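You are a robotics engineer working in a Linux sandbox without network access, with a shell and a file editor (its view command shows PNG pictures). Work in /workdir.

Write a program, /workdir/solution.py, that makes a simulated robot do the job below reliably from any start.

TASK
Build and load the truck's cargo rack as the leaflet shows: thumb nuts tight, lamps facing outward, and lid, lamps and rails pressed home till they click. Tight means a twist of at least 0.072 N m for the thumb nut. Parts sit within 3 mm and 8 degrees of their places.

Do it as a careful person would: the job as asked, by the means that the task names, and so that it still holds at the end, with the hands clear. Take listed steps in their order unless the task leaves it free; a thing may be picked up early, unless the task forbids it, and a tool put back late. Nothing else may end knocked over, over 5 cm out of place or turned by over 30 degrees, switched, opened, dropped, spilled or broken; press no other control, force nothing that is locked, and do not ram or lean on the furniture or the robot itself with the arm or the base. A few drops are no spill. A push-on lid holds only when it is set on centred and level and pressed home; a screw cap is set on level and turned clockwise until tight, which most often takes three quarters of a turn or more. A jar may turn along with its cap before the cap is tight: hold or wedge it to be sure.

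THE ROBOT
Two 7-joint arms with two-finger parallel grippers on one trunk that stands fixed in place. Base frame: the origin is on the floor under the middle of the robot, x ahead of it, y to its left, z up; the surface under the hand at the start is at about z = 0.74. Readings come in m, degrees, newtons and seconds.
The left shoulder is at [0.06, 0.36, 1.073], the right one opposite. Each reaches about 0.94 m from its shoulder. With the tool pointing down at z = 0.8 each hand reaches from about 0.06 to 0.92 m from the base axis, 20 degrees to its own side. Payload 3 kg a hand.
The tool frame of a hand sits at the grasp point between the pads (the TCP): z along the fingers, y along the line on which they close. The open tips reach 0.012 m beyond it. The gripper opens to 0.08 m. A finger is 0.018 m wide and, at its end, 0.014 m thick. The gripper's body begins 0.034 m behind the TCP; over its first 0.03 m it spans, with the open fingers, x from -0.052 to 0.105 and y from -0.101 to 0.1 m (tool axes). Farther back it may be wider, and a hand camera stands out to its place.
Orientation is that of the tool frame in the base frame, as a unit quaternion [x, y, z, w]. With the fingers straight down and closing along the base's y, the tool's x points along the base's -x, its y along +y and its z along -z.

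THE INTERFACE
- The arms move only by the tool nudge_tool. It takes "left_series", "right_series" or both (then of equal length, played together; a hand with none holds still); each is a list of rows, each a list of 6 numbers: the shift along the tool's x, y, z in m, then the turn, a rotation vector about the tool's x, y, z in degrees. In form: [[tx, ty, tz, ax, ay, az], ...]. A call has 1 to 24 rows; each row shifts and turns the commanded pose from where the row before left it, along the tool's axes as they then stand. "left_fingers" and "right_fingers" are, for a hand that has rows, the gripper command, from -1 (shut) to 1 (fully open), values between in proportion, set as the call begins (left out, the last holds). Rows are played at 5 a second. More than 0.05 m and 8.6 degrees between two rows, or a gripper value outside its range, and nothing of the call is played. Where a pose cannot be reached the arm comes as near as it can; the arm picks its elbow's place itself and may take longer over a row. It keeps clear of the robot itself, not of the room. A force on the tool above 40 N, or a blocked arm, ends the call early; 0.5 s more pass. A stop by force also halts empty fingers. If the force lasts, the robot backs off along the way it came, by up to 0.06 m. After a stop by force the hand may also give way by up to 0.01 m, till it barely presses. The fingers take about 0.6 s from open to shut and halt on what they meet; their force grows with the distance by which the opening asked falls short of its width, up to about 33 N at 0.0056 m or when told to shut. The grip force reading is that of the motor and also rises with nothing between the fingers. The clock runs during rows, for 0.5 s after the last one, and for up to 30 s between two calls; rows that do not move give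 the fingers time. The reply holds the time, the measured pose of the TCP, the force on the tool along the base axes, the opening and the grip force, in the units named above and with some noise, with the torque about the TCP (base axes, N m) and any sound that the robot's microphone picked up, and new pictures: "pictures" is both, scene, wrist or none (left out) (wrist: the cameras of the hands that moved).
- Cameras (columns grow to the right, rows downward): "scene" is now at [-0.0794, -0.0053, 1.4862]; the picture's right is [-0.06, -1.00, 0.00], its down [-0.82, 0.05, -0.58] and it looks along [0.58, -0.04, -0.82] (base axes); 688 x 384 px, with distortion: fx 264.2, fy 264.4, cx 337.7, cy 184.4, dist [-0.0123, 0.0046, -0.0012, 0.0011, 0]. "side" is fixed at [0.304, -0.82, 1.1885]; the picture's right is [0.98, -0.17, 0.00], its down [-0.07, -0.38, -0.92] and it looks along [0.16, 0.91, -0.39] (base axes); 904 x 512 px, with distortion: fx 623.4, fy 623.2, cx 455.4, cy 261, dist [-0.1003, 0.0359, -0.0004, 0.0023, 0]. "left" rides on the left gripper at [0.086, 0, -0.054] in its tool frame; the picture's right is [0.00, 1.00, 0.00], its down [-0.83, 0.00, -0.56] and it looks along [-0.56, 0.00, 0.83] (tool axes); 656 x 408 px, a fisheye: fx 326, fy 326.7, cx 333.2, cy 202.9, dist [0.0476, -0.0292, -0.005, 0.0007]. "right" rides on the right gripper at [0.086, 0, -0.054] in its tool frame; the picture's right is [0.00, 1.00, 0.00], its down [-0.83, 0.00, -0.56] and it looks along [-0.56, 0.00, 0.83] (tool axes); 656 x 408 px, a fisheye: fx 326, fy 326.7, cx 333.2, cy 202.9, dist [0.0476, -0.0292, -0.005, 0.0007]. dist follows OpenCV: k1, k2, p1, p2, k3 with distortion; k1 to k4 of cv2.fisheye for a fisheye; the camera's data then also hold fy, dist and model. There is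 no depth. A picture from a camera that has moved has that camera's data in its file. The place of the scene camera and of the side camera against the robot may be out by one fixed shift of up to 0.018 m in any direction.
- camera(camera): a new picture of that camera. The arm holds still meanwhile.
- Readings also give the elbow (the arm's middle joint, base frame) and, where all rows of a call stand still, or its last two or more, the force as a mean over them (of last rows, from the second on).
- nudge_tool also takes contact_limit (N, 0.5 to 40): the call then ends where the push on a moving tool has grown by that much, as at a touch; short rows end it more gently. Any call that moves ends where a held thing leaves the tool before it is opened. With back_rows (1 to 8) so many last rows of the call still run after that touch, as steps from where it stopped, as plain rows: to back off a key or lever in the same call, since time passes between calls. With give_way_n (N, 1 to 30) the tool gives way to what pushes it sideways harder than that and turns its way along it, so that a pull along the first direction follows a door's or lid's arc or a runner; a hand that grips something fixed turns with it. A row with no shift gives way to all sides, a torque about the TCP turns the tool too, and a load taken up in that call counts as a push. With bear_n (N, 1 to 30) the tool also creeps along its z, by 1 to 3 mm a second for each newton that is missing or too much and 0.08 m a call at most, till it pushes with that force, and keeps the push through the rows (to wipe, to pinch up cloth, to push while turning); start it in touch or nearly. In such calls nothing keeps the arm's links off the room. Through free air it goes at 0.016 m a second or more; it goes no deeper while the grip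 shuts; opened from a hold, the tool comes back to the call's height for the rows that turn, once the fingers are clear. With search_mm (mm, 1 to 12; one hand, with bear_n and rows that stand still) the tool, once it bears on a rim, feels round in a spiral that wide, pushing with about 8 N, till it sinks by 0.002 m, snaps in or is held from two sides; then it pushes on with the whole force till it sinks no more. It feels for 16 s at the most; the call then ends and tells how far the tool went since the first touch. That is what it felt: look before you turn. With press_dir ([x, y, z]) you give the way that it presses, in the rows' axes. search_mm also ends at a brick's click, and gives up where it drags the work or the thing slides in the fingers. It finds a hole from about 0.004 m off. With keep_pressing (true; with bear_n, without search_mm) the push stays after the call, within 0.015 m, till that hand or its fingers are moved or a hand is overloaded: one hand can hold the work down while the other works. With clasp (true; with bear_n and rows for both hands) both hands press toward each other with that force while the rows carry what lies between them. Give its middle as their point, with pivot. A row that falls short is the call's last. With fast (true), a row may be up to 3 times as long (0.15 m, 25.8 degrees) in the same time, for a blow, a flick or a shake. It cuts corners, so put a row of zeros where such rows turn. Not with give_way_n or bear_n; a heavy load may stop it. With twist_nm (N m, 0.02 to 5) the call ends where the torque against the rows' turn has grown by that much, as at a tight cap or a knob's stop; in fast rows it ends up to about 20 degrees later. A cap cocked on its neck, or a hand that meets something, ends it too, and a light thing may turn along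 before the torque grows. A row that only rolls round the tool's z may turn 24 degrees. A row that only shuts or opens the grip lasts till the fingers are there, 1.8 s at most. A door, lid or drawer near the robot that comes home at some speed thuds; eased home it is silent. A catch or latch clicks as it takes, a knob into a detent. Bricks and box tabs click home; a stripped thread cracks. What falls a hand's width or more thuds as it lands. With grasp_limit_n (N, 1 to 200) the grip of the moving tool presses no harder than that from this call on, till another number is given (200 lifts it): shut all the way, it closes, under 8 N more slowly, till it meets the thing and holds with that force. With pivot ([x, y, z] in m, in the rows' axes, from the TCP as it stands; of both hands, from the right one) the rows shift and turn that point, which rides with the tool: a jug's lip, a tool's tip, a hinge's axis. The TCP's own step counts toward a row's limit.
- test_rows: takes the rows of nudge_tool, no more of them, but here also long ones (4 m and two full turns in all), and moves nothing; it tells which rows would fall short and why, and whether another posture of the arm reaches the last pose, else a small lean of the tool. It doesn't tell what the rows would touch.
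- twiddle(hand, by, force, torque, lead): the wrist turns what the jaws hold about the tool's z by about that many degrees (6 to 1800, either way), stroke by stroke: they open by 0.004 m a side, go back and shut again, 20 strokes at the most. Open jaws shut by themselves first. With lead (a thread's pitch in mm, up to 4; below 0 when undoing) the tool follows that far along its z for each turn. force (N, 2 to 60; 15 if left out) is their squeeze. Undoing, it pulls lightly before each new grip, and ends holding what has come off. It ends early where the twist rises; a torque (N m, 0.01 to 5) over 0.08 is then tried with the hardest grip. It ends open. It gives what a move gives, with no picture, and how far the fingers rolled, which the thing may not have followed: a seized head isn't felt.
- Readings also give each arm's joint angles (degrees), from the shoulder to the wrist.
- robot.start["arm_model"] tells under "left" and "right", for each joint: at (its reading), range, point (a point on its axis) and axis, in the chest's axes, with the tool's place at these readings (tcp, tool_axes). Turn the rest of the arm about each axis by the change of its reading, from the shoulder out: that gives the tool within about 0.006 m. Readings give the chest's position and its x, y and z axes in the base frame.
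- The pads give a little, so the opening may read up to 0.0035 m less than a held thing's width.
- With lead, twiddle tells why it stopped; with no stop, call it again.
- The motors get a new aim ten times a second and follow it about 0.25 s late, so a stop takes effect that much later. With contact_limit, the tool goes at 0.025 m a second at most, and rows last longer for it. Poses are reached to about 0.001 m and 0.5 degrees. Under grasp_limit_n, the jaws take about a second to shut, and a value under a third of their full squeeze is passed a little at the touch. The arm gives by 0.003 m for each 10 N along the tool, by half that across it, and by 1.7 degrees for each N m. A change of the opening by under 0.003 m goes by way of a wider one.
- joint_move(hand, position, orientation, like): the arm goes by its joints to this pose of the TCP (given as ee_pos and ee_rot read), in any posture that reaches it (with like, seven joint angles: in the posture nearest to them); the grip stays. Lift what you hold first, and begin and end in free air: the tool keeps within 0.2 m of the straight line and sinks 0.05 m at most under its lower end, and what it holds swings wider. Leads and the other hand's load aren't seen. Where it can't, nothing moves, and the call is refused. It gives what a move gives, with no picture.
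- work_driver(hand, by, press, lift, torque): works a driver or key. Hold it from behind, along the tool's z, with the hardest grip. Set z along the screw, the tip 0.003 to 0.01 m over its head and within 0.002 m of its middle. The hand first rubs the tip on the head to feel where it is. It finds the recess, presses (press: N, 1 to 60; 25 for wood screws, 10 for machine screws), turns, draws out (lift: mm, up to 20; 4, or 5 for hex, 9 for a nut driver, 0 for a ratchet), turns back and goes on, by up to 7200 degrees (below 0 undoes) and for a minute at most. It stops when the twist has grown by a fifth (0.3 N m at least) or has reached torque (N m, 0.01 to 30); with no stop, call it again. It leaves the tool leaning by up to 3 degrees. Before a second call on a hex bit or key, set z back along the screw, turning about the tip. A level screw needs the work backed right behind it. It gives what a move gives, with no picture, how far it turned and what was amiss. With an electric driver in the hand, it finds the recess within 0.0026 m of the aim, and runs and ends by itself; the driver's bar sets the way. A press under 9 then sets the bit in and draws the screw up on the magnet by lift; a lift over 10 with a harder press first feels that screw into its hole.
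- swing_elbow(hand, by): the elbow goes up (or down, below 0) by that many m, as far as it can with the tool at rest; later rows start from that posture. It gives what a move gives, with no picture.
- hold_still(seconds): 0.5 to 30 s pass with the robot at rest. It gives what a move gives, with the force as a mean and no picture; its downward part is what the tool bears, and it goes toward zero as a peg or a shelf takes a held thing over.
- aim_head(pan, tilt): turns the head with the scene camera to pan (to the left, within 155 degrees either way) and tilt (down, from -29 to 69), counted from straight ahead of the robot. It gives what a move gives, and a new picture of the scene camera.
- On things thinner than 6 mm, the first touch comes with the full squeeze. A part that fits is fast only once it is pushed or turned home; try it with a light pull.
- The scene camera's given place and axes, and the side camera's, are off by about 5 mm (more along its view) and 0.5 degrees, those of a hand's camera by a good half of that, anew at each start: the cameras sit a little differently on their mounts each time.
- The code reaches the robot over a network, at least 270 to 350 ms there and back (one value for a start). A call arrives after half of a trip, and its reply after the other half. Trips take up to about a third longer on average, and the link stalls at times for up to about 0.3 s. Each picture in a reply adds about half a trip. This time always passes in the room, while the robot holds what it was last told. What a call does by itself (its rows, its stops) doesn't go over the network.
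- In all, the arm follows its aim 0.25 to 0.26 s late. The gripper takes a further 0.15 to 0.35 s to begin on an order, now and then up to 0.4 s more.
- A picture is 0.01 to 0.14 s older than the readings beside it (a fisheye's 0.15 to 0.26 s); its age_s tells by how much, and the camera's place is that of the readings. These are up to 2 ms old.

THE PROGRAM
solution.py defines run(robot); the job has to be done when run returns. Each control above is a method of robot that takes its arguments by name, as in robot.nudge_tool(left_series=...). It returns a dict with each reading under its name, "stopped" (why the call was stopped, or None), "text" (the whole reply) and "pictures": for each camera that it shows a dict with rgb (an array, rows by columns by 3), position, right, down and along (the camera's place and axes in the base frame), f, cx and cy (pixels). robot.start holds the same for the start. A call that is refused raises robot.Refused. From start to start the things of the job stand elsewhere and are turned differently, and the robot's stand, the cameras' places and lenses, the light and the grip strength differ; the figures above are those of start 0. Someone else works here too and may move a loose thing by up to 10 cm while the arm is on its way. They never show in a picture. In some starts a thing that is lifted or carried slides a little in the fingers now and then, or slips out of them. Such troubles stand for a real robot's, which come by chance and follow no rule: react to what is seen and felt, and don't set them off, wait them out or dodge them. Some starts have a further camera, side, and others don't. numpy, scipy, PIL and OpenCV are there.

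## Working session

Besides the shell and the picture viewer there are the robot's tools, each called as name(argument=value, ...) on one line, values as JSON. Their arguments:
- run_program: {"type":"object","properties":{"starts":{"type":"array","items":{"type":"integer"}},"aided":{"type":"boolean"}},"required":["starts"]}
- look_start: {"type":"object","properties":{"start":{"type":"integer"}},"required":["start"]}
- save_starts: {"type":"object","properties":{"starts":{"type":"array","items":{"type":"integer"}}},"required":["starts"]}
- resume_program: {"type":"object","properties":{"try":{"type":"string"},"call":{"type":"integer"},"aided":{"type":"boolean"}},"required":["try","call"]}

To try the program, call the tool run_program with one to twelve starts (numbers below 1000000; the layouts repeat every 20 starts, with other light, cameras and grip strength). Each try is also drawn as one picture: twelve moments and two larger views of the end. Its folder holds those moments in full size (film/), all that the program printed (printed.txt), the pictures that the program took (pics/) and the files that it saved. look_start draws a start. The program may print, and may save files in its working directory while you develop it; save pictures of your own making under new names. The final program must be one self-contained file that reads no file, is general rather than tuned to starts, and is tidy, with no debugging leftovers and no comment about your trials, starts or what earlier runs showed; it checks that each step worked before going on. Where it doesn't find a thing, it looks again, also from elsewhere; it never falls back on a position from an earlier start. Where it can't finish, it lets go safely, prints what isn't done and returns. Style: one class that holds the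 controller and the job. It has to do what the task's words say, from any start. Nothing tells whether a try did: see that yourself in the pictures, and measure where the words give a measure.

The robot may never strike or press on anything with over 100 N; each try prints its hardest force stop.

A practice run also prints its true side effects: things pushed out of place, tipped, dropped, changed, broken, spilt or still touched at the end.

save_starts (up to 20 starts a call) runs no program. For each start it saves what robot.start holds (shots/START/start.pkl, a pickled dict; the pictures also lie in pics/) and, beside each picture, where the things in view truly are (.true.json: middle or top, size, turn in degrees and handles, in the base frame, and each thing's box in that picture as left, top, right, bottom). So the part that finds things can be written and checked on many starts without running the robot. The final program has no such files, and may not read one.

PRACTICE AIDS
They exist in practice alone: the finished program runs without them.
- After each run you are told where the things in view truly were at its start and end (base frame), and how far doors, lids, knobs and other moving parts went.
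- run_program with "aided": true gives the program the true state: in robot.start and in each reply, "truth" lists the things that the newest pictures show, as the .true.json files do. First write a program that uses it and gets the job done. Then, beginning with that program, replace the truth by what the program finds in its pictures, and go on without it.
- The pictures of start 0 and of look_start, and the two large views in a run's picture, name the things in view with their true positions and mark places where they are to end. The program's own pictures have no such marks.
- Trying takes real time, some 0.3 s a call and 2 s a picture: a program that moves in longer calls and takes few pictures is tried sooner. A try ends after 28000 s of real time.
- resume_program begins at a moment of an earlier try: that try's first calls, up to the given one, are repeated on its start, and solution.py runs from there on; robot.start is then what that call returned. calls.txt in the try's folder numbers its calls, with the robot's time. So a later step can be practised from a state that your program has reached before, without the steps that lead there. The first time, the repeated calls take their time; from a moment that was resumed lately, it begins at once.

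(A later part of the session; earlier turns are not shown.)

View /workdir/runs/029_start93/film.png

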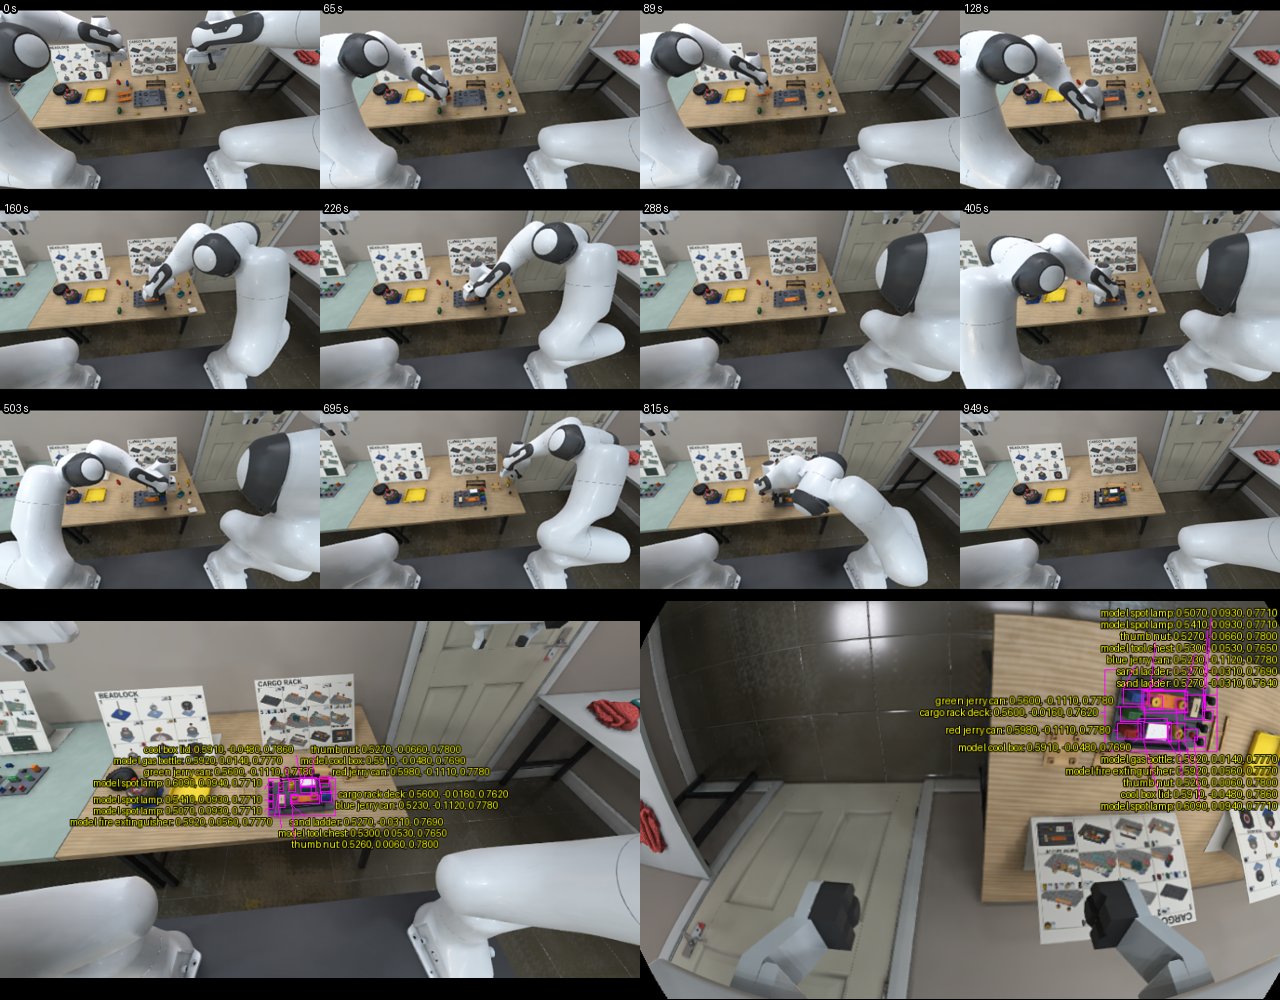

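```bash
cd /workdir/dev; cat p1.py; cat p4.py
```

```text
"""Builds and loads the model truck's cargo rack.

Every thing has a small solid model. The models are matched against the pictures of the hand
cameras to find the things, to measure how a part sits in the fingers, and to check the result.
Poses are 4 x 4 matrices in metres; the models are written in millimetres.
"""
from itertools import product
from types import SimpleNamespace as Bag

import cv2
import numpy as np
from numpy.linalg import inv, norm
from scipy import ndimage
from scipy.spatial.transform import Rotation

MM = 0.001
DEG = np.pi / 180


# ---------------------------------------------------------------- poses

def frame(at=(0, 0, 0), yaw=0.0, pitch=0.0, roll=0.0):
    pose = np.eye(4)
    pose[:3, :3] = Rotation.from_euler('ZYX', [yaw, pitch, roll], degrees=True).as_matrix()
    pose[:3, 3] = at
    return pose


def apply(pose, points):
    return np.asarray(points) @ pose[:3, :3].T + pose[:3, 3]


def twist(six):
    pose = frame(six[:3])
    pose[:3, :3] = Rotation.from_rotvec(six[3:]).as_matrix()
    return pose


def untwist(pose):
    return np.r_[pose[:3, 3], Rotation.from_matrix(pose[:3, :3]).as_rotvec()]


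def unit(v):
    return v / (norm(v, axis=-1, keepdims=True) + 1e-12)


def heading(pose):
    return np.arctan2(pose[1, 0], pose[0, 0]) / DEG


def tilt(pose):
    return np.arctan2(norm(pose[2, :2]), pose[2, 2]) / DEG


def raised(pose, by):
    return frame((0, 0, by)) @ pose


def spread(shift, turn):
    """How far a pose may be off along and about its own axes, from mm and degrees."""
    return np.r_[np.ones(3) * shift * MM, np.ones(3) * turn * DEG] + 1e-7


# ---------------------------------------------------------------- solid models

# Colours as multiples of the table's colour, for a face that looks up.
PAINTS = dict(
    wood=(1, 1, 1), grey=(0.55, 0.67, 0.93), black=(0.35, 0.39, 0.48), steel=(1.0, 1.15, 1.4),
    white=(1.45, 1.66, 2.08), tan=(1.27, 1.32, 1.36), orange=(1.45, 0.92, 0.52), brass=(0.97, 0.85, 0.4),
    yellow=(1.15, 1.1, 0.35), lens=(1.4, 1.36, 0.88), red=(1.0, 0.36, 0.41), green=(0.39, 0.76, 0.56),
    blue=(0.35, 0.57, 1.22), teal=(0.3, 0.72, 0.9), gloom=(0.13, 0.42, 0.56), finger=(1.25, 1.5, 1.9),
    rubber=(0.42, 0.48, 0.58), gleam=(1.9, 1.85, 0.95), beech=(1.18, 1.1, 0.95), lemon=(1.35, 1.32, 0.45))
COLOURS = np.array(list(PAINTS.values()), np.float32)
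BLACK, BRASS = (list(PAINTS).index(paint) for paint in ('black', 'brass'))


def rect(w, d, z, r=0.0):
    corners = np.array([[1, 1], [-1, 1], [-1, -1], [1, -1]]) * [w / 2 - r, d / 2 - r]
    arc = np.linspace(0, 90, 4) * DEG if r else np.zeros(1)
    return np.array([[x + r * np.cos(a + k * np.pi / 2), y + r * np.sin(a + k * np.pi / 2), z]
                     for k, (x, y) in enumerate(corners) for a in arc])


def disc(d, z, n=16):
    a = np.arange(n) * 2 * np.pi / n
    r = d / (1 + np.cos(np.pi / n))
    return np.c_[r * np.cos(a), r * np.sin(a), np.full(n, z)]


def loft(paint, rings, at=(0, 0, 0), lining=None, **turn):
    """A solid through a stack of rings: its triangles, and its edges with the normals beside them.
    The lining is the paint between the last two rings."""
    v = apply(frame(at, **turn), np.array(rings, float)) * MM
    w = np.roll(v, -1, 1)
    n = v.shape[1]
    sides = unit(np.cross(w[:-1] - v[:-1] + w[1:] - v[1:], v[1:] - v[:-1] + w[1:] - w[:-1]))
    ends = unit(np.cross(v[[0, -1]], w[[0, -1]]).sum(1)) * [[-1], [1]]
    faces = np.concatenate([np.tile(ends[0], (1, n, 1)), sides, np.tile(ends[1], (1, n, 1))])
    edges = np.concatenate([np.stack([v, w, faces[:-1], faces[1:]], 2).reshape(-1, 4, 3),
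                            np.stack([v[:-1], v[1:], np.roll(sides, 1, 1), sides], 2).reshape(-1, 4, 3)])
    low, high = (np.tile(v[k].mean(0), (n, 1)) for k in (0, -1))
    tris = np.concatenate([np.stack([v[:-1], w[:-1], w[1:]], 2).reshape(-1, 3, 3),
                           np.stack([v[:-1], w[1:], v[1:]], 2).reshape(-1, 3, 3),
                           np.stack([low, w[0], v[0]], 1), np.stack([high, v[-1], w[-1]], 1)])
    bands = ([paint] * (len(v) - 2) + [lining or paint]) * 2 + [paint, lining or paint]
    return Bag(edges=edges, tris=tris, paint=np.repeat([list(PAINTS).index(name) for name in bands], n))


def block(paint, w, d, z0, z1, at=(0, 0, 0), r=0.0):
    return loft(paint, [rect(w, d, z0, r), rect(w, d, z1, r)], at)


def casket(paint, w, d, z0, z1, r, bevel):
    return loft(paint, [rect(w - 2 * inset, d - 2 * inset, z, r - inset / 2)
                        for inset, z in ((bevel, z0), (0, z0 + bevel), (0, z1 - bevel), (bevel, z1))])


def lathe(paint, profile, at=(0, 0, 0), **turn):
    return loft(paint, [disc(d, z) for d, z in profile], at, **turn)


def plate(paint, profile, thick, at=(0, 0, 0), **turn):
    """A profile in x and z, as thick as given along y."""
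    return loft(paint, [[(x, z, y) for x, z in profile] for y in (-thick / 2, thick / 2)], at, roll=90, **turn)


def pocket(paint, size, height, wall, at):
    """A socket with a lead-in: round for one measure, else oblong."""
    shape = disc if len(size) == 1 else rect
    return loft(paint, [shape(*(s - 2 * inset for s in size), z) for inset, z in
                        ((0, 0), (0, height), (wall - 1, height), (wall, height - 1.5), (wall, 0))], at)


def placed(solid, pose):
    return Bag(edges=solid.edges @ pose[:3, :3].T + np.outer([1, 1, 0, 0], pose[:3, 3]),
               tris=apply(pose, solid.tris), paint=solid.paint)


def join(*solids):
    model = Bag(**{k: np.concatenate([getattr(s, k) for s in solids]) for k in ('edges', 'tris', 'paint')})
    model.normals = unit(np.cross(model.tris[:, 1] - model.tris[:, 0], model.tris[:, 2] - model.tris[:, 0]))
    model.crease = (model.edges[:, 2] * model.edges[:, 3]).sum(1) < 0.75
    model.corners = np.unique(model.tris.reshape(-1, 3), axis=0)
    model.middle = (model.corners.min(0) + model.corners.max(0)) / 2
    model.radius = norm(model.corners - model.middle, axis=1).max()
    return model


def skin(model):
    """Points all over a model, one to two square millimetres."""
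    a, b, c = model.tris.transpose(1, 0, 2) / MM
    chance = np.random.default_rng(0)
    faces = np.repeat(model.tris, chance.poisson(norm(np.cross(b - a, c - a), axis=1) / 4), 0)
    return np.einsum('ni,nij->nj', chance.dirichlet((1, 1, 1), len(faces)), faces)


TOP = 14
STUDS = [(-50, 33), (22, 33)]
CAN_PLACES = dict(blue=(-96, 38), green=(-96, 0), red=(-96, -38))
BOX_PLACE, CHEST_PLACE, BOTTLE_PLACE, EXTINGUISHER_PLACE = (-32, -31), (70, 28), (30, -33), (72, -33)
LAMP_PLACES = [(110, y) for y in (51, 17, -17, -51)]
RAIL_PLACES = [(-6, 70), (-6, -70)]

DECK = join(
    block('grey', 244, 156, 8, TOP, r=9), block('grey', 100, 60, 0, 8),
    *[pocket('grey', (40.9, 22.8), 10, 2.3, (*at, TOP)) for at in CAN_PLACES.values()],
    pocket('grey', (59.4, 39.2), 5.6, 2.3, (*BOX_PLACE, TOP)),
    pocket('grey', (27.2, 49.3), 5.7, 2.4, (*CHEST_PLACE, TOP)),
    pocket('grey', (31.5,), 8, 2.6, (*BOTTLE_PLACE, TOP)),
    pocket('grey', (19.6,), 11.4, 2.6, (*EXTINGUISHER_PLACE, TOP)),
    *[pocket('grey', (12.6, 12.6), 9.5, 2.7, (*at, TOP)) for at in LAMP_PLACES],
    *[pocket('grey', (12,), 9.5, 2.9, (x + end, y, TOP)) for x, y in RAIL_PLACES for end in (-75, 75)],
    *[lathe('grey', [(11.8, 0), (11.8, 8)], (*at, TOP)) for at in STUDS],
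    *[lathe('steel', [(4.9, 8), (4.9, 30), (3.4, 31)], (*at, TOP)) for at in STUDS])
LADDER = join(block('orange', 104.2, 30.1, 0, 5, r=6),
              *[lathe('black', [(6.3, 4), (6.3, 5.05)], (x, 0, 0)) for x in (-36, 36)])
NUT = join(lathe('brass', [(13, 0), (13, 5.7), (21.8, 5.7), (21.8, 16)]), lathe('black', [(5.6, 15), (5.6, 16.05)]))
CANS = {paint: join(
    plate(paint, [(-17.1, 0), (17.1, 0), (17.1, 35.4), (8.4, 39.6), (-17.1, 39.6)], 16.6),
    *[plate(paint, [(-14.5, 39.6), (7, 39.6), (3.8, 46), (-13.1, 46)], 1.8, (0, y, 0)) for y in (-5, 0, 5)],
    lathe('black', [(6.9, 0), (6.9, 3.6)], (12.7, 0, 38.3), pitch=38)) for paint in CAN_PLACES}
BOX = join(loft('teal', [rect(53.6, 33.6, 0, 3.4), rect(53.6, 33.6, 30.2, 3.4),
                         rect(49, 29, 30.2, 1.7), rect(49, 29, 2, 1.7)], lining='gloom'),
           *[block('white', 1.6, 15, 19.5, 22, (x, 0, 0)) for x in (-27.2, 27.2)])
LID = join(casket('white', 56, 36.2, 7.4, 15, 2.5, 0.7), block('white', 42, 24, 0, 7.4))
CHEST = join(
    casket('tan', 21.8, 43.6, 0, 21.7, 1.6, 0.8), block('black', 21.9, 43.7, 14.75, 15.25, r=1.6),
    *[block('steel', 22.8, 4, 11.6, 17.8, (0, y, 0)) for y in (-12, 12)], block('black', 1.4, 15.4, 24, 25.4),
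    *[loft('black', [rect(1.4, 1.4, 21.7) + [0, 8 * y, 0], rect(1.4, 1.4, 24.7) + [0, 7 * y, 0]]) for y in (-1, 1)])
BOTTLE = join(lathe('yellow', [(23, 0), (25.2, 1), (25.2, 31.7), (22, 37), (15.9, 39), (15.9, 47.2),
                               (12.9, 47.2), (12.9, 39)]))
EXTINGUISHER = join(
    lathe('red', [(13.8, 0), (13.8, 15.7)]), lathe('white', [(13.8, 15.7), (13.8, 27)]),
    lathe('red', [(13.8, 27), (13.8, 33.8), (5.3, 40)]), lathe('steel', [(4.6, 40), (4.6, 44.5)]),
    block('black', 9.8, 2.8, 44.5, 46.1, (-1, 0, 0)))
LAMP = join(
    lathe('black', [(12.4, -7), (20.4, -3.7), (20.4, 5.1)], (0, 0, 23.8), pitch=90),
    lathe('steel', [(20.6, 5.1), (20.6, 6.6)], (0, 0, 23.8), pitch=90),
    lathe('lens', [(17.5, 6.6), (17.5, 6.8)], (0, 0, 23.8), pitch=90),
    block('black', 5.7, 5.7, 0, 9), block('black', 9.5, 9.5, 9, 14))
RAIL = join(
    loft('black', [rect(157, 4.5, 27.5), rect(157.4, 6, 28.7), rect(157.4, 6, 35.3), rect(155, 3.5, 36.7)]),
    block('black', 150, 4.4, 15.3, 18.5), *[block('black', 4.2, 4.4, 18.5, 27.5, (x, 0, 0)) for x in (-25, 25)],
    *[lathe('black', [(5.5, 0), (5.5, 9.8), (6.9, 9.8), (6.9, 27.5)], (x, 0, 0)) for x in (-75, 75)])
LADDER_HOLDER = join(*[block('beech', 8, 96, 0, 10, (x, 0, 0)) for x in (-22, 22)], block('beech', 36, 12, 0, 4))
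RAIL_HOLDER = join(block('beech', 168, 62, 0, 5),
                   *[pocket('beech', (12.6,), 9.8, 2.9, (x, y, 5)) for x, y in product((-75, 75), (-22, 22))])
LAMP_HOLDER = join(block('beech', 87, 81, 0, 5),
                   *[pocket('beech', (12.8, 12.8), 9.5, 2.7, (x, y, 5)) for x, y in product((-28, 28), (-25, 25))])
TRAY = join(loft('lemon', [rect(148, 134, 0, 12), rect(150, 136, 26.5, 12), rect(145, 131, 26.5, 9.5),
                           rect(143, 129, 2, 9.5)]))

MOUNT = frame((0.086, 0, -0.054)) @ frame(pitch=-34.21) @ frame(yaw=90)


def hand_models(width):
    """The pads, and the rest of what a hand's own camera sees of it, in the tool frame."""
    y = width / MM / 2
    pads, rest = [], [block('finger', 46, 200, -90, -34)]
    for turn in (90, -90):
        for solids, paint, span in ((pads, 'rubber', (0, 9.6)), (rest, 'finger', (9.6, 14))):
            solids.append(loft(paint, [rect(17.6, 17, y + k, 2) - [1.8, 0, 0] for k in span], pitch=90, yaw=turn))
        rest.append(plate('finger', [(y + 14, -34), (y + 27, -34), (y + 26, -24), (y + 14, -7), (y + 7.6, -7)],
                          18, yaw=turn))
    return join(*pads), join(*rest)


# ---------------------------------------------------------------- the parts and their places

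DOWN = frame(pitch=180)
ALL_ROUND = range(0, 180, 30)
ON_END, ON_BACK, ON_LEFT, ON_RIGHT, ON_TOP = (90, 0), (-90, 0), (0, -90), (0, 90), (180, 0)


def holds(width, at, yaws=(0,), cost=0.0, rock=0):
    """Ways to hold a part: the middle of the pads in its frame, closing along its y turned by a yaw.
    With rock, the fingers tip the part in its holder by that much about its x as they shut."""
    return [Bag(pose=frame(np.array(at) * MM, yaw + half) @ DOWN, width=width * MM, cost=cost, rock=rock)
            for yaw in yaws for half in (0, 180)]


def resting(model, pose):
    """The pose in which a model, turned like that, rests on the origin."""
    corners = apply(pose, model.corners)
    low, high = corners.min(0), corners.max(0)
    return frame(-np.r_[(low + high)[:2] / 2, low[2]]) @ pose


def kind(name, model, paints, period, ways=(), entry=0, fallen=(), levels=(0,), click=False, rolls=False):
    """period: the turn that leaves it the same (0: any); entry: how far it goes into its place;
    fallen: the pitches and rolls at which it may lie; levels: how high over the table it may stand."""
    return Bag(name=name, model=model, paints=paints.split(), period=period, holds=ways, entry=entry * MM, click=click,
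               rests=[resting(model, frame(pitch=pitch, roll=roll)) for pitch, roll in ((0, 0), *fallen)],
               levels=np.array(levels) * MM, rolls=rolls)


PLATFORM = kind('deck', DECK, 'grey', 360)
FIXTURES = {name: kind(name, model, paint, 180) for name, model, paint in (
    ('sand ladder holder', LADDER_HOLDER, 'beech'), ('rail holder', RAIL_HOLDER, 'beech'),
    ('lamp holder', LAMP_HOLDER, 'beech'), ('tray', TRAY, 'lemon'))}
KINDS = {k.name: k for k in [
    kind('sand ladder', LADDER, 'orange', 180, holds(30, (0, 0, 4.5)), 23, levels=(10, 0)),
    kind('thumb nut', NUT, 'brass gleam', 0, holds(21.8, (0, 0, 12), ALL_ROUND), 13, [(52, 0), ON_END, ON_TOP],
         rolls=True),
    *[kind(paint + ' can', model, paint, 360, holds(16.6, (-2, 0, 35)) + holds(34.2, (0, 0, 33), [90], 1), 10,
           [ON_END, ON_BACK, ON_LEFT, ON_RIGHT]) for paint, model in CANS.items()],
    kind('cool box', BOX, 'teal gloom', 180, holds(33.3, (0, 0, 21)) + holds(56, (0, 0, 21), [90], 8), 6.3,
         [ON_END, ON_RIGHT, ON_TOP]),
    kind('lid', LID, 'white', 180, holds(36.2, (0, 0, 15.5)) + holds(56, (0, 0, 15.5), [90], 4), 6,
         [ON_END, ON_TOP], click=True),
    kind('gas bottle', BOTTLE, 'yellow', 0, holds(25.2, (0, 0, 26), ALL_ROUND), 9, [ON_END, ON_TOP], rolls=True),
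    kind('extinguisher', EXTINGUISHER, 'red white', 360, holds(13.8, (0, 0, 27), ALL_ROUND), 11.4, [ON_END],
         rolls=True),
    kind('rail', RAIL, 'black', 180, [way for x, rock in product(range(-54, 55, 18), (0, -5, 5))
                                      for way in holds(6, (x, 0, 36), cost=abs(x) / 7 + abs(rock), rock=rock)],
         9.5, [ON_RIGHT], (5,), click=True),
    kind('lamp', LAMP, 'black lens', 360, holds(13.8, (0, 0, 24), [90]) + holds(20.4, (0, 0, 24), cost=6), 9.5,
         [ON_END, ON_BACK, (0, -72), (0, 72)], (0, 6), click=True),
    kind('tool chest', CHEST, 'tan', 180, holds(21.8, (0, 0, 17), [90]) + holds(44, (0, 0, 17.5), cost=1), 5.7,
         [ON_END, ON_RIGHT, (156, 0)])]}

# The leaflet's steps: what goes where on the deck (x, y, height over the table).
STEPS = [(KINDS[name], frame(np.array(at) * MM)) for name, at in [
    *[('sand ladder', (-14, 33, z)) for z in (22, 27)],
    *[('thumb nut', (*at, 32)) for at in STUDS],
    *[(paint + ' can', (*at, TOP)) for paint, at in CAN_PLACES.items()],
    ('cool box', (*BOX_PLACE, TOP)),
    ('lid', (*BOX_PLACE, TOP + 24.3)),
    ('tool chest', (*CHEST_PLACE, TOP)),
    ('extinguisher', (*EXTINGUISHER_PLACE, TOP)),
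    ('gas bottle', (*BOTTLE_PLACE, TOP)),
    *[('lamp', (*at, TOP)) for at in LAMP_PLACES],
    *[('rail', (*at, TOP)) for at in RAIL_PLACES]]]


def over_deck(deck, points):
    return (abs(apply(inv(deck.pose), points)[..., :2]) < DECK.corners[:, :2].max(0)).all(-1)


def turned(part, axis, onto):
    """A part's pose after the least turn about its middle that brings one direction onto another."""
    middle, turn = middle_of(part), np.cross(axis, onto)
    return frame(middle) @ twist(np.r_[0, 0, 0, unit(turn) * np.arcsin(norm(turn))]) @ frame(-middle) @ part.pose


def bed(part, table):
    """Lays a part exactly in the way of resting on the table or in its holder that it is close to, if any."""
    if part.kind.rolls and tilt(part.pose) > 25:
        part.pose = part.pose @ frame(yaw=np.arctan2(-part.pose[2, 1], -part.pose[2, 0]) / DEG)
    for rest in part.kind.rests:
        up = part.pose[:3, :3] @ rest[2, :3]
        if up[2] > np.cos(8 * DEG):
            pose = turned(part, up, [0, 0, 1])
            gaps = table + np.r_[0, part.kind.levels] - apply(pose, part.model.corners)[:, 2].min()
            if abs(gaps).min() < 3 * MM:
                part.pose = raised(pose, gaps[abs(gaps).argmin()])
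                return True
    return False


def is_at(part, goal):
    """Whether a part sits in that place, or loosely on it."""
    off = inv(goal) @ part.pose
    period = part.kind.period
    askew = period and abs((heading(off) + period / 2) % period - period / 2) > 15
    return norm(off[:2, 3]) < 3 * MM and abs(off[2, 3] - 3 * MM) < 6 * MM and tilt(off) < 10 and not askew


# ---------------------------------------------------------------- room for the hand

CLASH = 60                  # the effort of a pose in which the hand touches something
TABLE_GAP = 0.8 * MM        # how near the fingertips go to the table
MEETING = np.array([0.41, 0, 0.97])     # where one hand passes a part to the other


def surface(thing):
    """Points on a thing's corners, edges and faces as seen from above."""
    corners = apply(thing.pose, thing.model.corners)
    low, high = corners.min(0), corners.max(0)
    eye = (low + high) / 2 + [0, 0, 3]
    grid = np.mgrid[low[0]:high[0]:4 * MM, low[1]:high[1]:4 * MM, low[2]:low[2] + 1].reshape(3, -1).T
    rays, own_eye = unit(grid - eye), apply(inv(thing.pose), eye)
    depth = cast(thing.model, own_eye, rays @ thing.pose[:3, :3])[1]
    met = np.isfinite(depth)
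    edges = apply(thing.pose, outline(thing.model, own_eye, 4 * MM)[0])
    return np.r_[corners, edges, eye + rays[met] * depth[met, None]]


PALM = np.array([[(-32, -101, -100), (32, 101, -34)], [(-52, -22, -90), (0, 22, -48)],
                 [(0, -22, -95), (106, 22, -44)], [(-55, -55, -330), (55, 55, -100)]]) * MM


def hand_boxes(width, opening):
    """Boxes round the hand as it opens from a width, as lowest and highest corners in the tool frame."""
    near, far = width / MM / 2 + 1, opening / MM / 2
    fingers = []
    for thick, low, high in ((15, -7, 12), (19, -14, -7), (23, -21, -14), (27, -34, -21)):
        fingers += [[(-9, near, low), (9, far + thick, high)], [(-9, -far - thick, low), (9, -near, high)]]
    return np.r_[PALM, np.array(fingers) * MM]


def clearance(tool, boxes, points):
    local = apply(inv(tool), points)
    local = local[(abs(local[:, :2]) < 0.13).all(1) & (local[:, 2] < 0.04), None]
    gaps = np.maximum(np.maximum(boxes[:, 0] - local, local - boxes[:, 1]), 0)
    return np.sqrt((gaps ** 2).sum(2).min(initial=0.02 ** 2))


def lowest(tool, boxes):
    return tool[..., 2, 3] + (boxes * tool[..., 2, None, None, :3]).min(-2).sum(-1).min(-1)


def crowding(gap):
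    """The effort that comes with so small a gap."""
    return max(0, 10 - gap / MM) ** 2 / 10 + CLASH * (gap < 0.3 * MM)


def grips(part, table, leans):
    """Poses of the tool in a part's frame that hold it fit for mounting: upright or leaning, deep or by the tips."""
    own = surface(part)
    for hold, lean in product(part.kind.holds, leans):
        up = (part.pose @ hold.pose)[2, :3]
        deep = part.pose @ hold.pose @ frame(pitch=np.arctan2(-up[0], -up[2]) / DEG + lean) @ frame((0, 0, -4 * MM))
        least = max(min(abs(lean) / 7, 3) * MM, table + TABLE_GAP - lowest(deep, hand_boxes(0, hold.width)))
        for more in (0, 3, 6) if abs(up[1]) < 0.5 else ():
            lift = least + more * MM
            tool = raised(deep, lift)
            local = apply(inv(tool), own)
            caught = local[abs(local[:, 0]) < 9 * MM, 2].min(initial=1) < 8 * MM
            if caught and lift < (9 if more else 14) * MM and clearance(tool, PALM, own) > 3 * MM:
                pose = inv(part.pose) @ tool
                yield Bag(pose=pose, onset=frame(roll=hold.rock) @ pose, width=hold.width,
                          opening=hold.width + 10 * MM, cost=hold.cost + abs(lean) / 5 + more)


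def pinches(part, table):
    """Poses of the tool in a part's frame that get hold of it anywhere, across one of its axes that is about level."""
    own = skin(part.model)
    axes = np.unique(np.round([(0, 0, 1), (0, 0, -1), *(hold.pose[:3, 1] for hold in part.kind.holds)], 6), axis=0)
    for axis, lean in product(axes @ part.pose[:3, :3].T, (0, -15, 15, 30, 45)):
        if abs(axis[2]) > (0.1 if part.steady else 0.65):
            continue
        base = frame(middle_of(part), np.arctan2(-axis[0], axis[1]) / DEG) @ DOWN @ frame(pitch=lean)
        points, squared = (apply(inv(base) @ pose, own) / MM for pose in (part.pose, turned(part, axis, base[:3, 1])))
        for x in np.linspace(points[:, 0].min() + 3, points[:, 0].max() - 3, 7):
            under = abs(squared[:, 0] - x) < 10
            top = squared[under, 2].min(initial=99)
            room = (lowest(base @ frame((x * MM, 0, 0)), hand_boxes(0, 0)) - table - TABLE_GAP) / -base[2, 2] / MM
            for z in {min(top + depth - 12, room) for depth in (20, 14, 9, 5)}:
                caught = squared[under & (squared[:, 2] < z + 12)] - [x, 0, z]
                on_pads = caught[(abs(caught[:, 0]) < 7) & (abs(caught[:, 2] - 2) < 8), 1]
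                low, high = caught[:, 1].min(initial=99), caught[:, 1].max(initial=-99)
                touch = min((on_pads < low + 0.7).sum(), (on_pads > high - 0.7).sum())
                if touch >= 4 and high - low < 60:
                    tool = base @ frame(np.array([x, (low + high) / 2, z]) * MM)
                    span = 2 * abs(points[under & (points[:, 2] < z + 12), 1] - (low + high) / 2).max(initial=0)
                    if clearance(tool, PALM, apply(part.pose, own[::9])) > 3 * MM:
                        pose = inv(part.pose) @ tool
                        yield Bag(pose=pose, onset=pose, width=(high - low) * MM,
                                  opening=min(span + (10 if part.steady else 15), 80) * MM,
                                  cost=abs(lean) / 5 + abs(x) * MM / part.model.radius * 4 + 15 * abs(axis[2])
                                  + 12 / touch ** 0.5 + max(0, top - z))


def touches(part):
    """Poses of the tool in which the shut fingertips rest on top of a part, with a cost for being off its middle."""
    own, chance = apply(part.pose, skin(part.model)), np.random.default_rng(0)
    for point, yaw in product(own[chance.choice(len(own), 25)], range(0, 360, 30)):
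        base = frame(point + chance.uniform(-8, 8, 3) * MM, yaw) @ DOWN @ frame(pitch=chance.choice((0, 0, -20, 20)))
        tip = apply(inv(base), own)
        tip -= np.outer((tip[:, 2] - 12 * MM) / base[2, 2], base[2, :3])
        rise = np.where((abs(tip[:, :2]) < (10 * MM, 15 * MM)).all(1), own[:, 2] - apply(base, tip)[:, 2], -1)
        k = rise.argmax()
        if (abs(tip[k, :2]) < (8 * MM, 9 * MM)).all():
            yield raised(base, rise[k]), 10 * norm((own[k] - middle_of(part))[:2]) / part.model.radius


BOX_EDGES = np.array([np.roll(point, k) for point in product(np.linspace(0, 1, 16), (0, 1), (0, 1)) for k in range(3)])


def hands_apart(relative, first, second):
    """The gap between two hands in their grips, with the second in that pose relative to the first."""
    boxes = [hand_boxes(grip.width - 2 * MM, grip.opening) for grip in (first, second)]
    edges = [(b[:, :1] + BOX_EDGES * np.diff(b, axis=1)).reshape(-1, 3) for b in boxes]
    gap = clearance(relative, boxes[1], edges[0])
    return gap and min(gap, clearance(inv(relative), boxes[0], edges[1]))


def bearing(tool):
    """A tool's heading once it is swung upright the shortest way."""
    return np.arctan2(-tool[..., 1, 0] - tool[..., 0, 1], tool[..., 1, 1] - tool[..., 0, 0]) / DEG


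OFFERS = {side: np.array([frame(yaw=yaw * side) @ DOWN for yaw in range(-135, 46, 15)]) for side in (1, -1)}


def meeting(giver, relative):
    """The pose, if any, in which a hand holds out a part so that the other can get into that pose relative to it.
    Both lean toward the middle alike."""
    lean = frame(roll=tilt(relative) / 2 * giver.side)
    tools = lean.T @ OFFERS[giver.side]
    others = tools @ relative
    askew = norm(others[:, :3, 2] + lean[:3, 2], axis=1) / 0.35
    wound = [abs((bearing(poses) * side + 230) % 360 - 180) / 100 for poses, side in
             ((tools, giver.side), (others, -giver.side))]
    awkward = np.max([askew, *wound], 0)
    k = awkward.argmin()
    return frame(MEETING - others[k, :3, 3] / 2) @ tools[k] if awkward[k] < 1 else None


def wrist(tool):
    return tool[:3, 3] - 0.21 * tool[:3, 2]


def easy_yaw(hand, point):
    """The tool's heading at which a wrist at that point is in the middle of its range."""
    return np.arctan2(point[1] - hand.shoulder[1], point[0] - hand.shoulder[0]) / DEG - 45 * hand.side


def tool_yaw(hand, tool):
    """The tool's heading, counted the way round that the wrist can turn, and the wrist's room to its stops."""
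    middle = easy_yaw(hand, wrist(tool))
    off = (bearing(tool) - middle + 180) % 360 - 180
    return middle + off, 164 - abs(off)


def stretch(hand, tool):
    """How far the wrist is from the shoulder."""
    out = wrist(tool) - hand.shoulder
    level = out * [1, 1, 0]
    return norm(out - 0.088 * unit(level - (level @ tool[:3, 2]) * tool[:3, 2]))


# ---------------------------------------------------------------- rows

STILL = [[0.0] * 6]
ROW_UNITS = np.array([1, 1, 1, DEG, DEG, DEG])


def between(hand, start, goal, marks):
    """Poses along a straight way, with the wrist turning the way round that it can."""
    a, b = (tool_yaw(hand, pose)[0] for pose in (start, goal))
    lean = frame(yaw=-a)[:3, :3] @ start[:3, :3]
    change = Rotation.from_matrix(lean.T @ frame(yaw=-b)[:3, :3] @ goal[:3, :3]).as_rotvec()
    poses = [frame(start[:3, 3] + (goal[:3, 3] - start[:3, 3]) * s, a + (b - a) * s) for s in marks]
    for pose, s in zip(poses, marks):
        pose[:3, :3] = pose[:3, :3] @ lean @ Rotation.from_rotvec(change * s).as_matrix()
    return poses


def rows_of(poses):
    return [(untwist(inv(a) @ b) / ROW_UNITS).tolist() for a, b in zip(poses, poses[1:])]


def eased(hand, start, goal, count=2):
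    """Rows for a straight way that begins and ends gently."""
    steps = np.array(rows_of(between(hand, start, goal, np.linspace(0, 1, 11))))
    way, turn = norm(steps[:, :3], axis=1).sum(), norm(steps[:, 3:], axis=1).sum()
    count = int(np.clip(max(2.5 + way / 0.04, 2.5 + turn / 13, count), 2, 22))
    return rows_of(between(hand, start, goal, (1 - np.cos(np.linspace(0, np.pi, count + 1))) / 2))


def roll(by, step):
    """Rows that turn the tool about its z, clockwise as seen from behind it."""
    count = int(abs(by) / step + 0.999) or 1
    return [[0, 0, 0, 0, 0, float(by / count)]] * count
```

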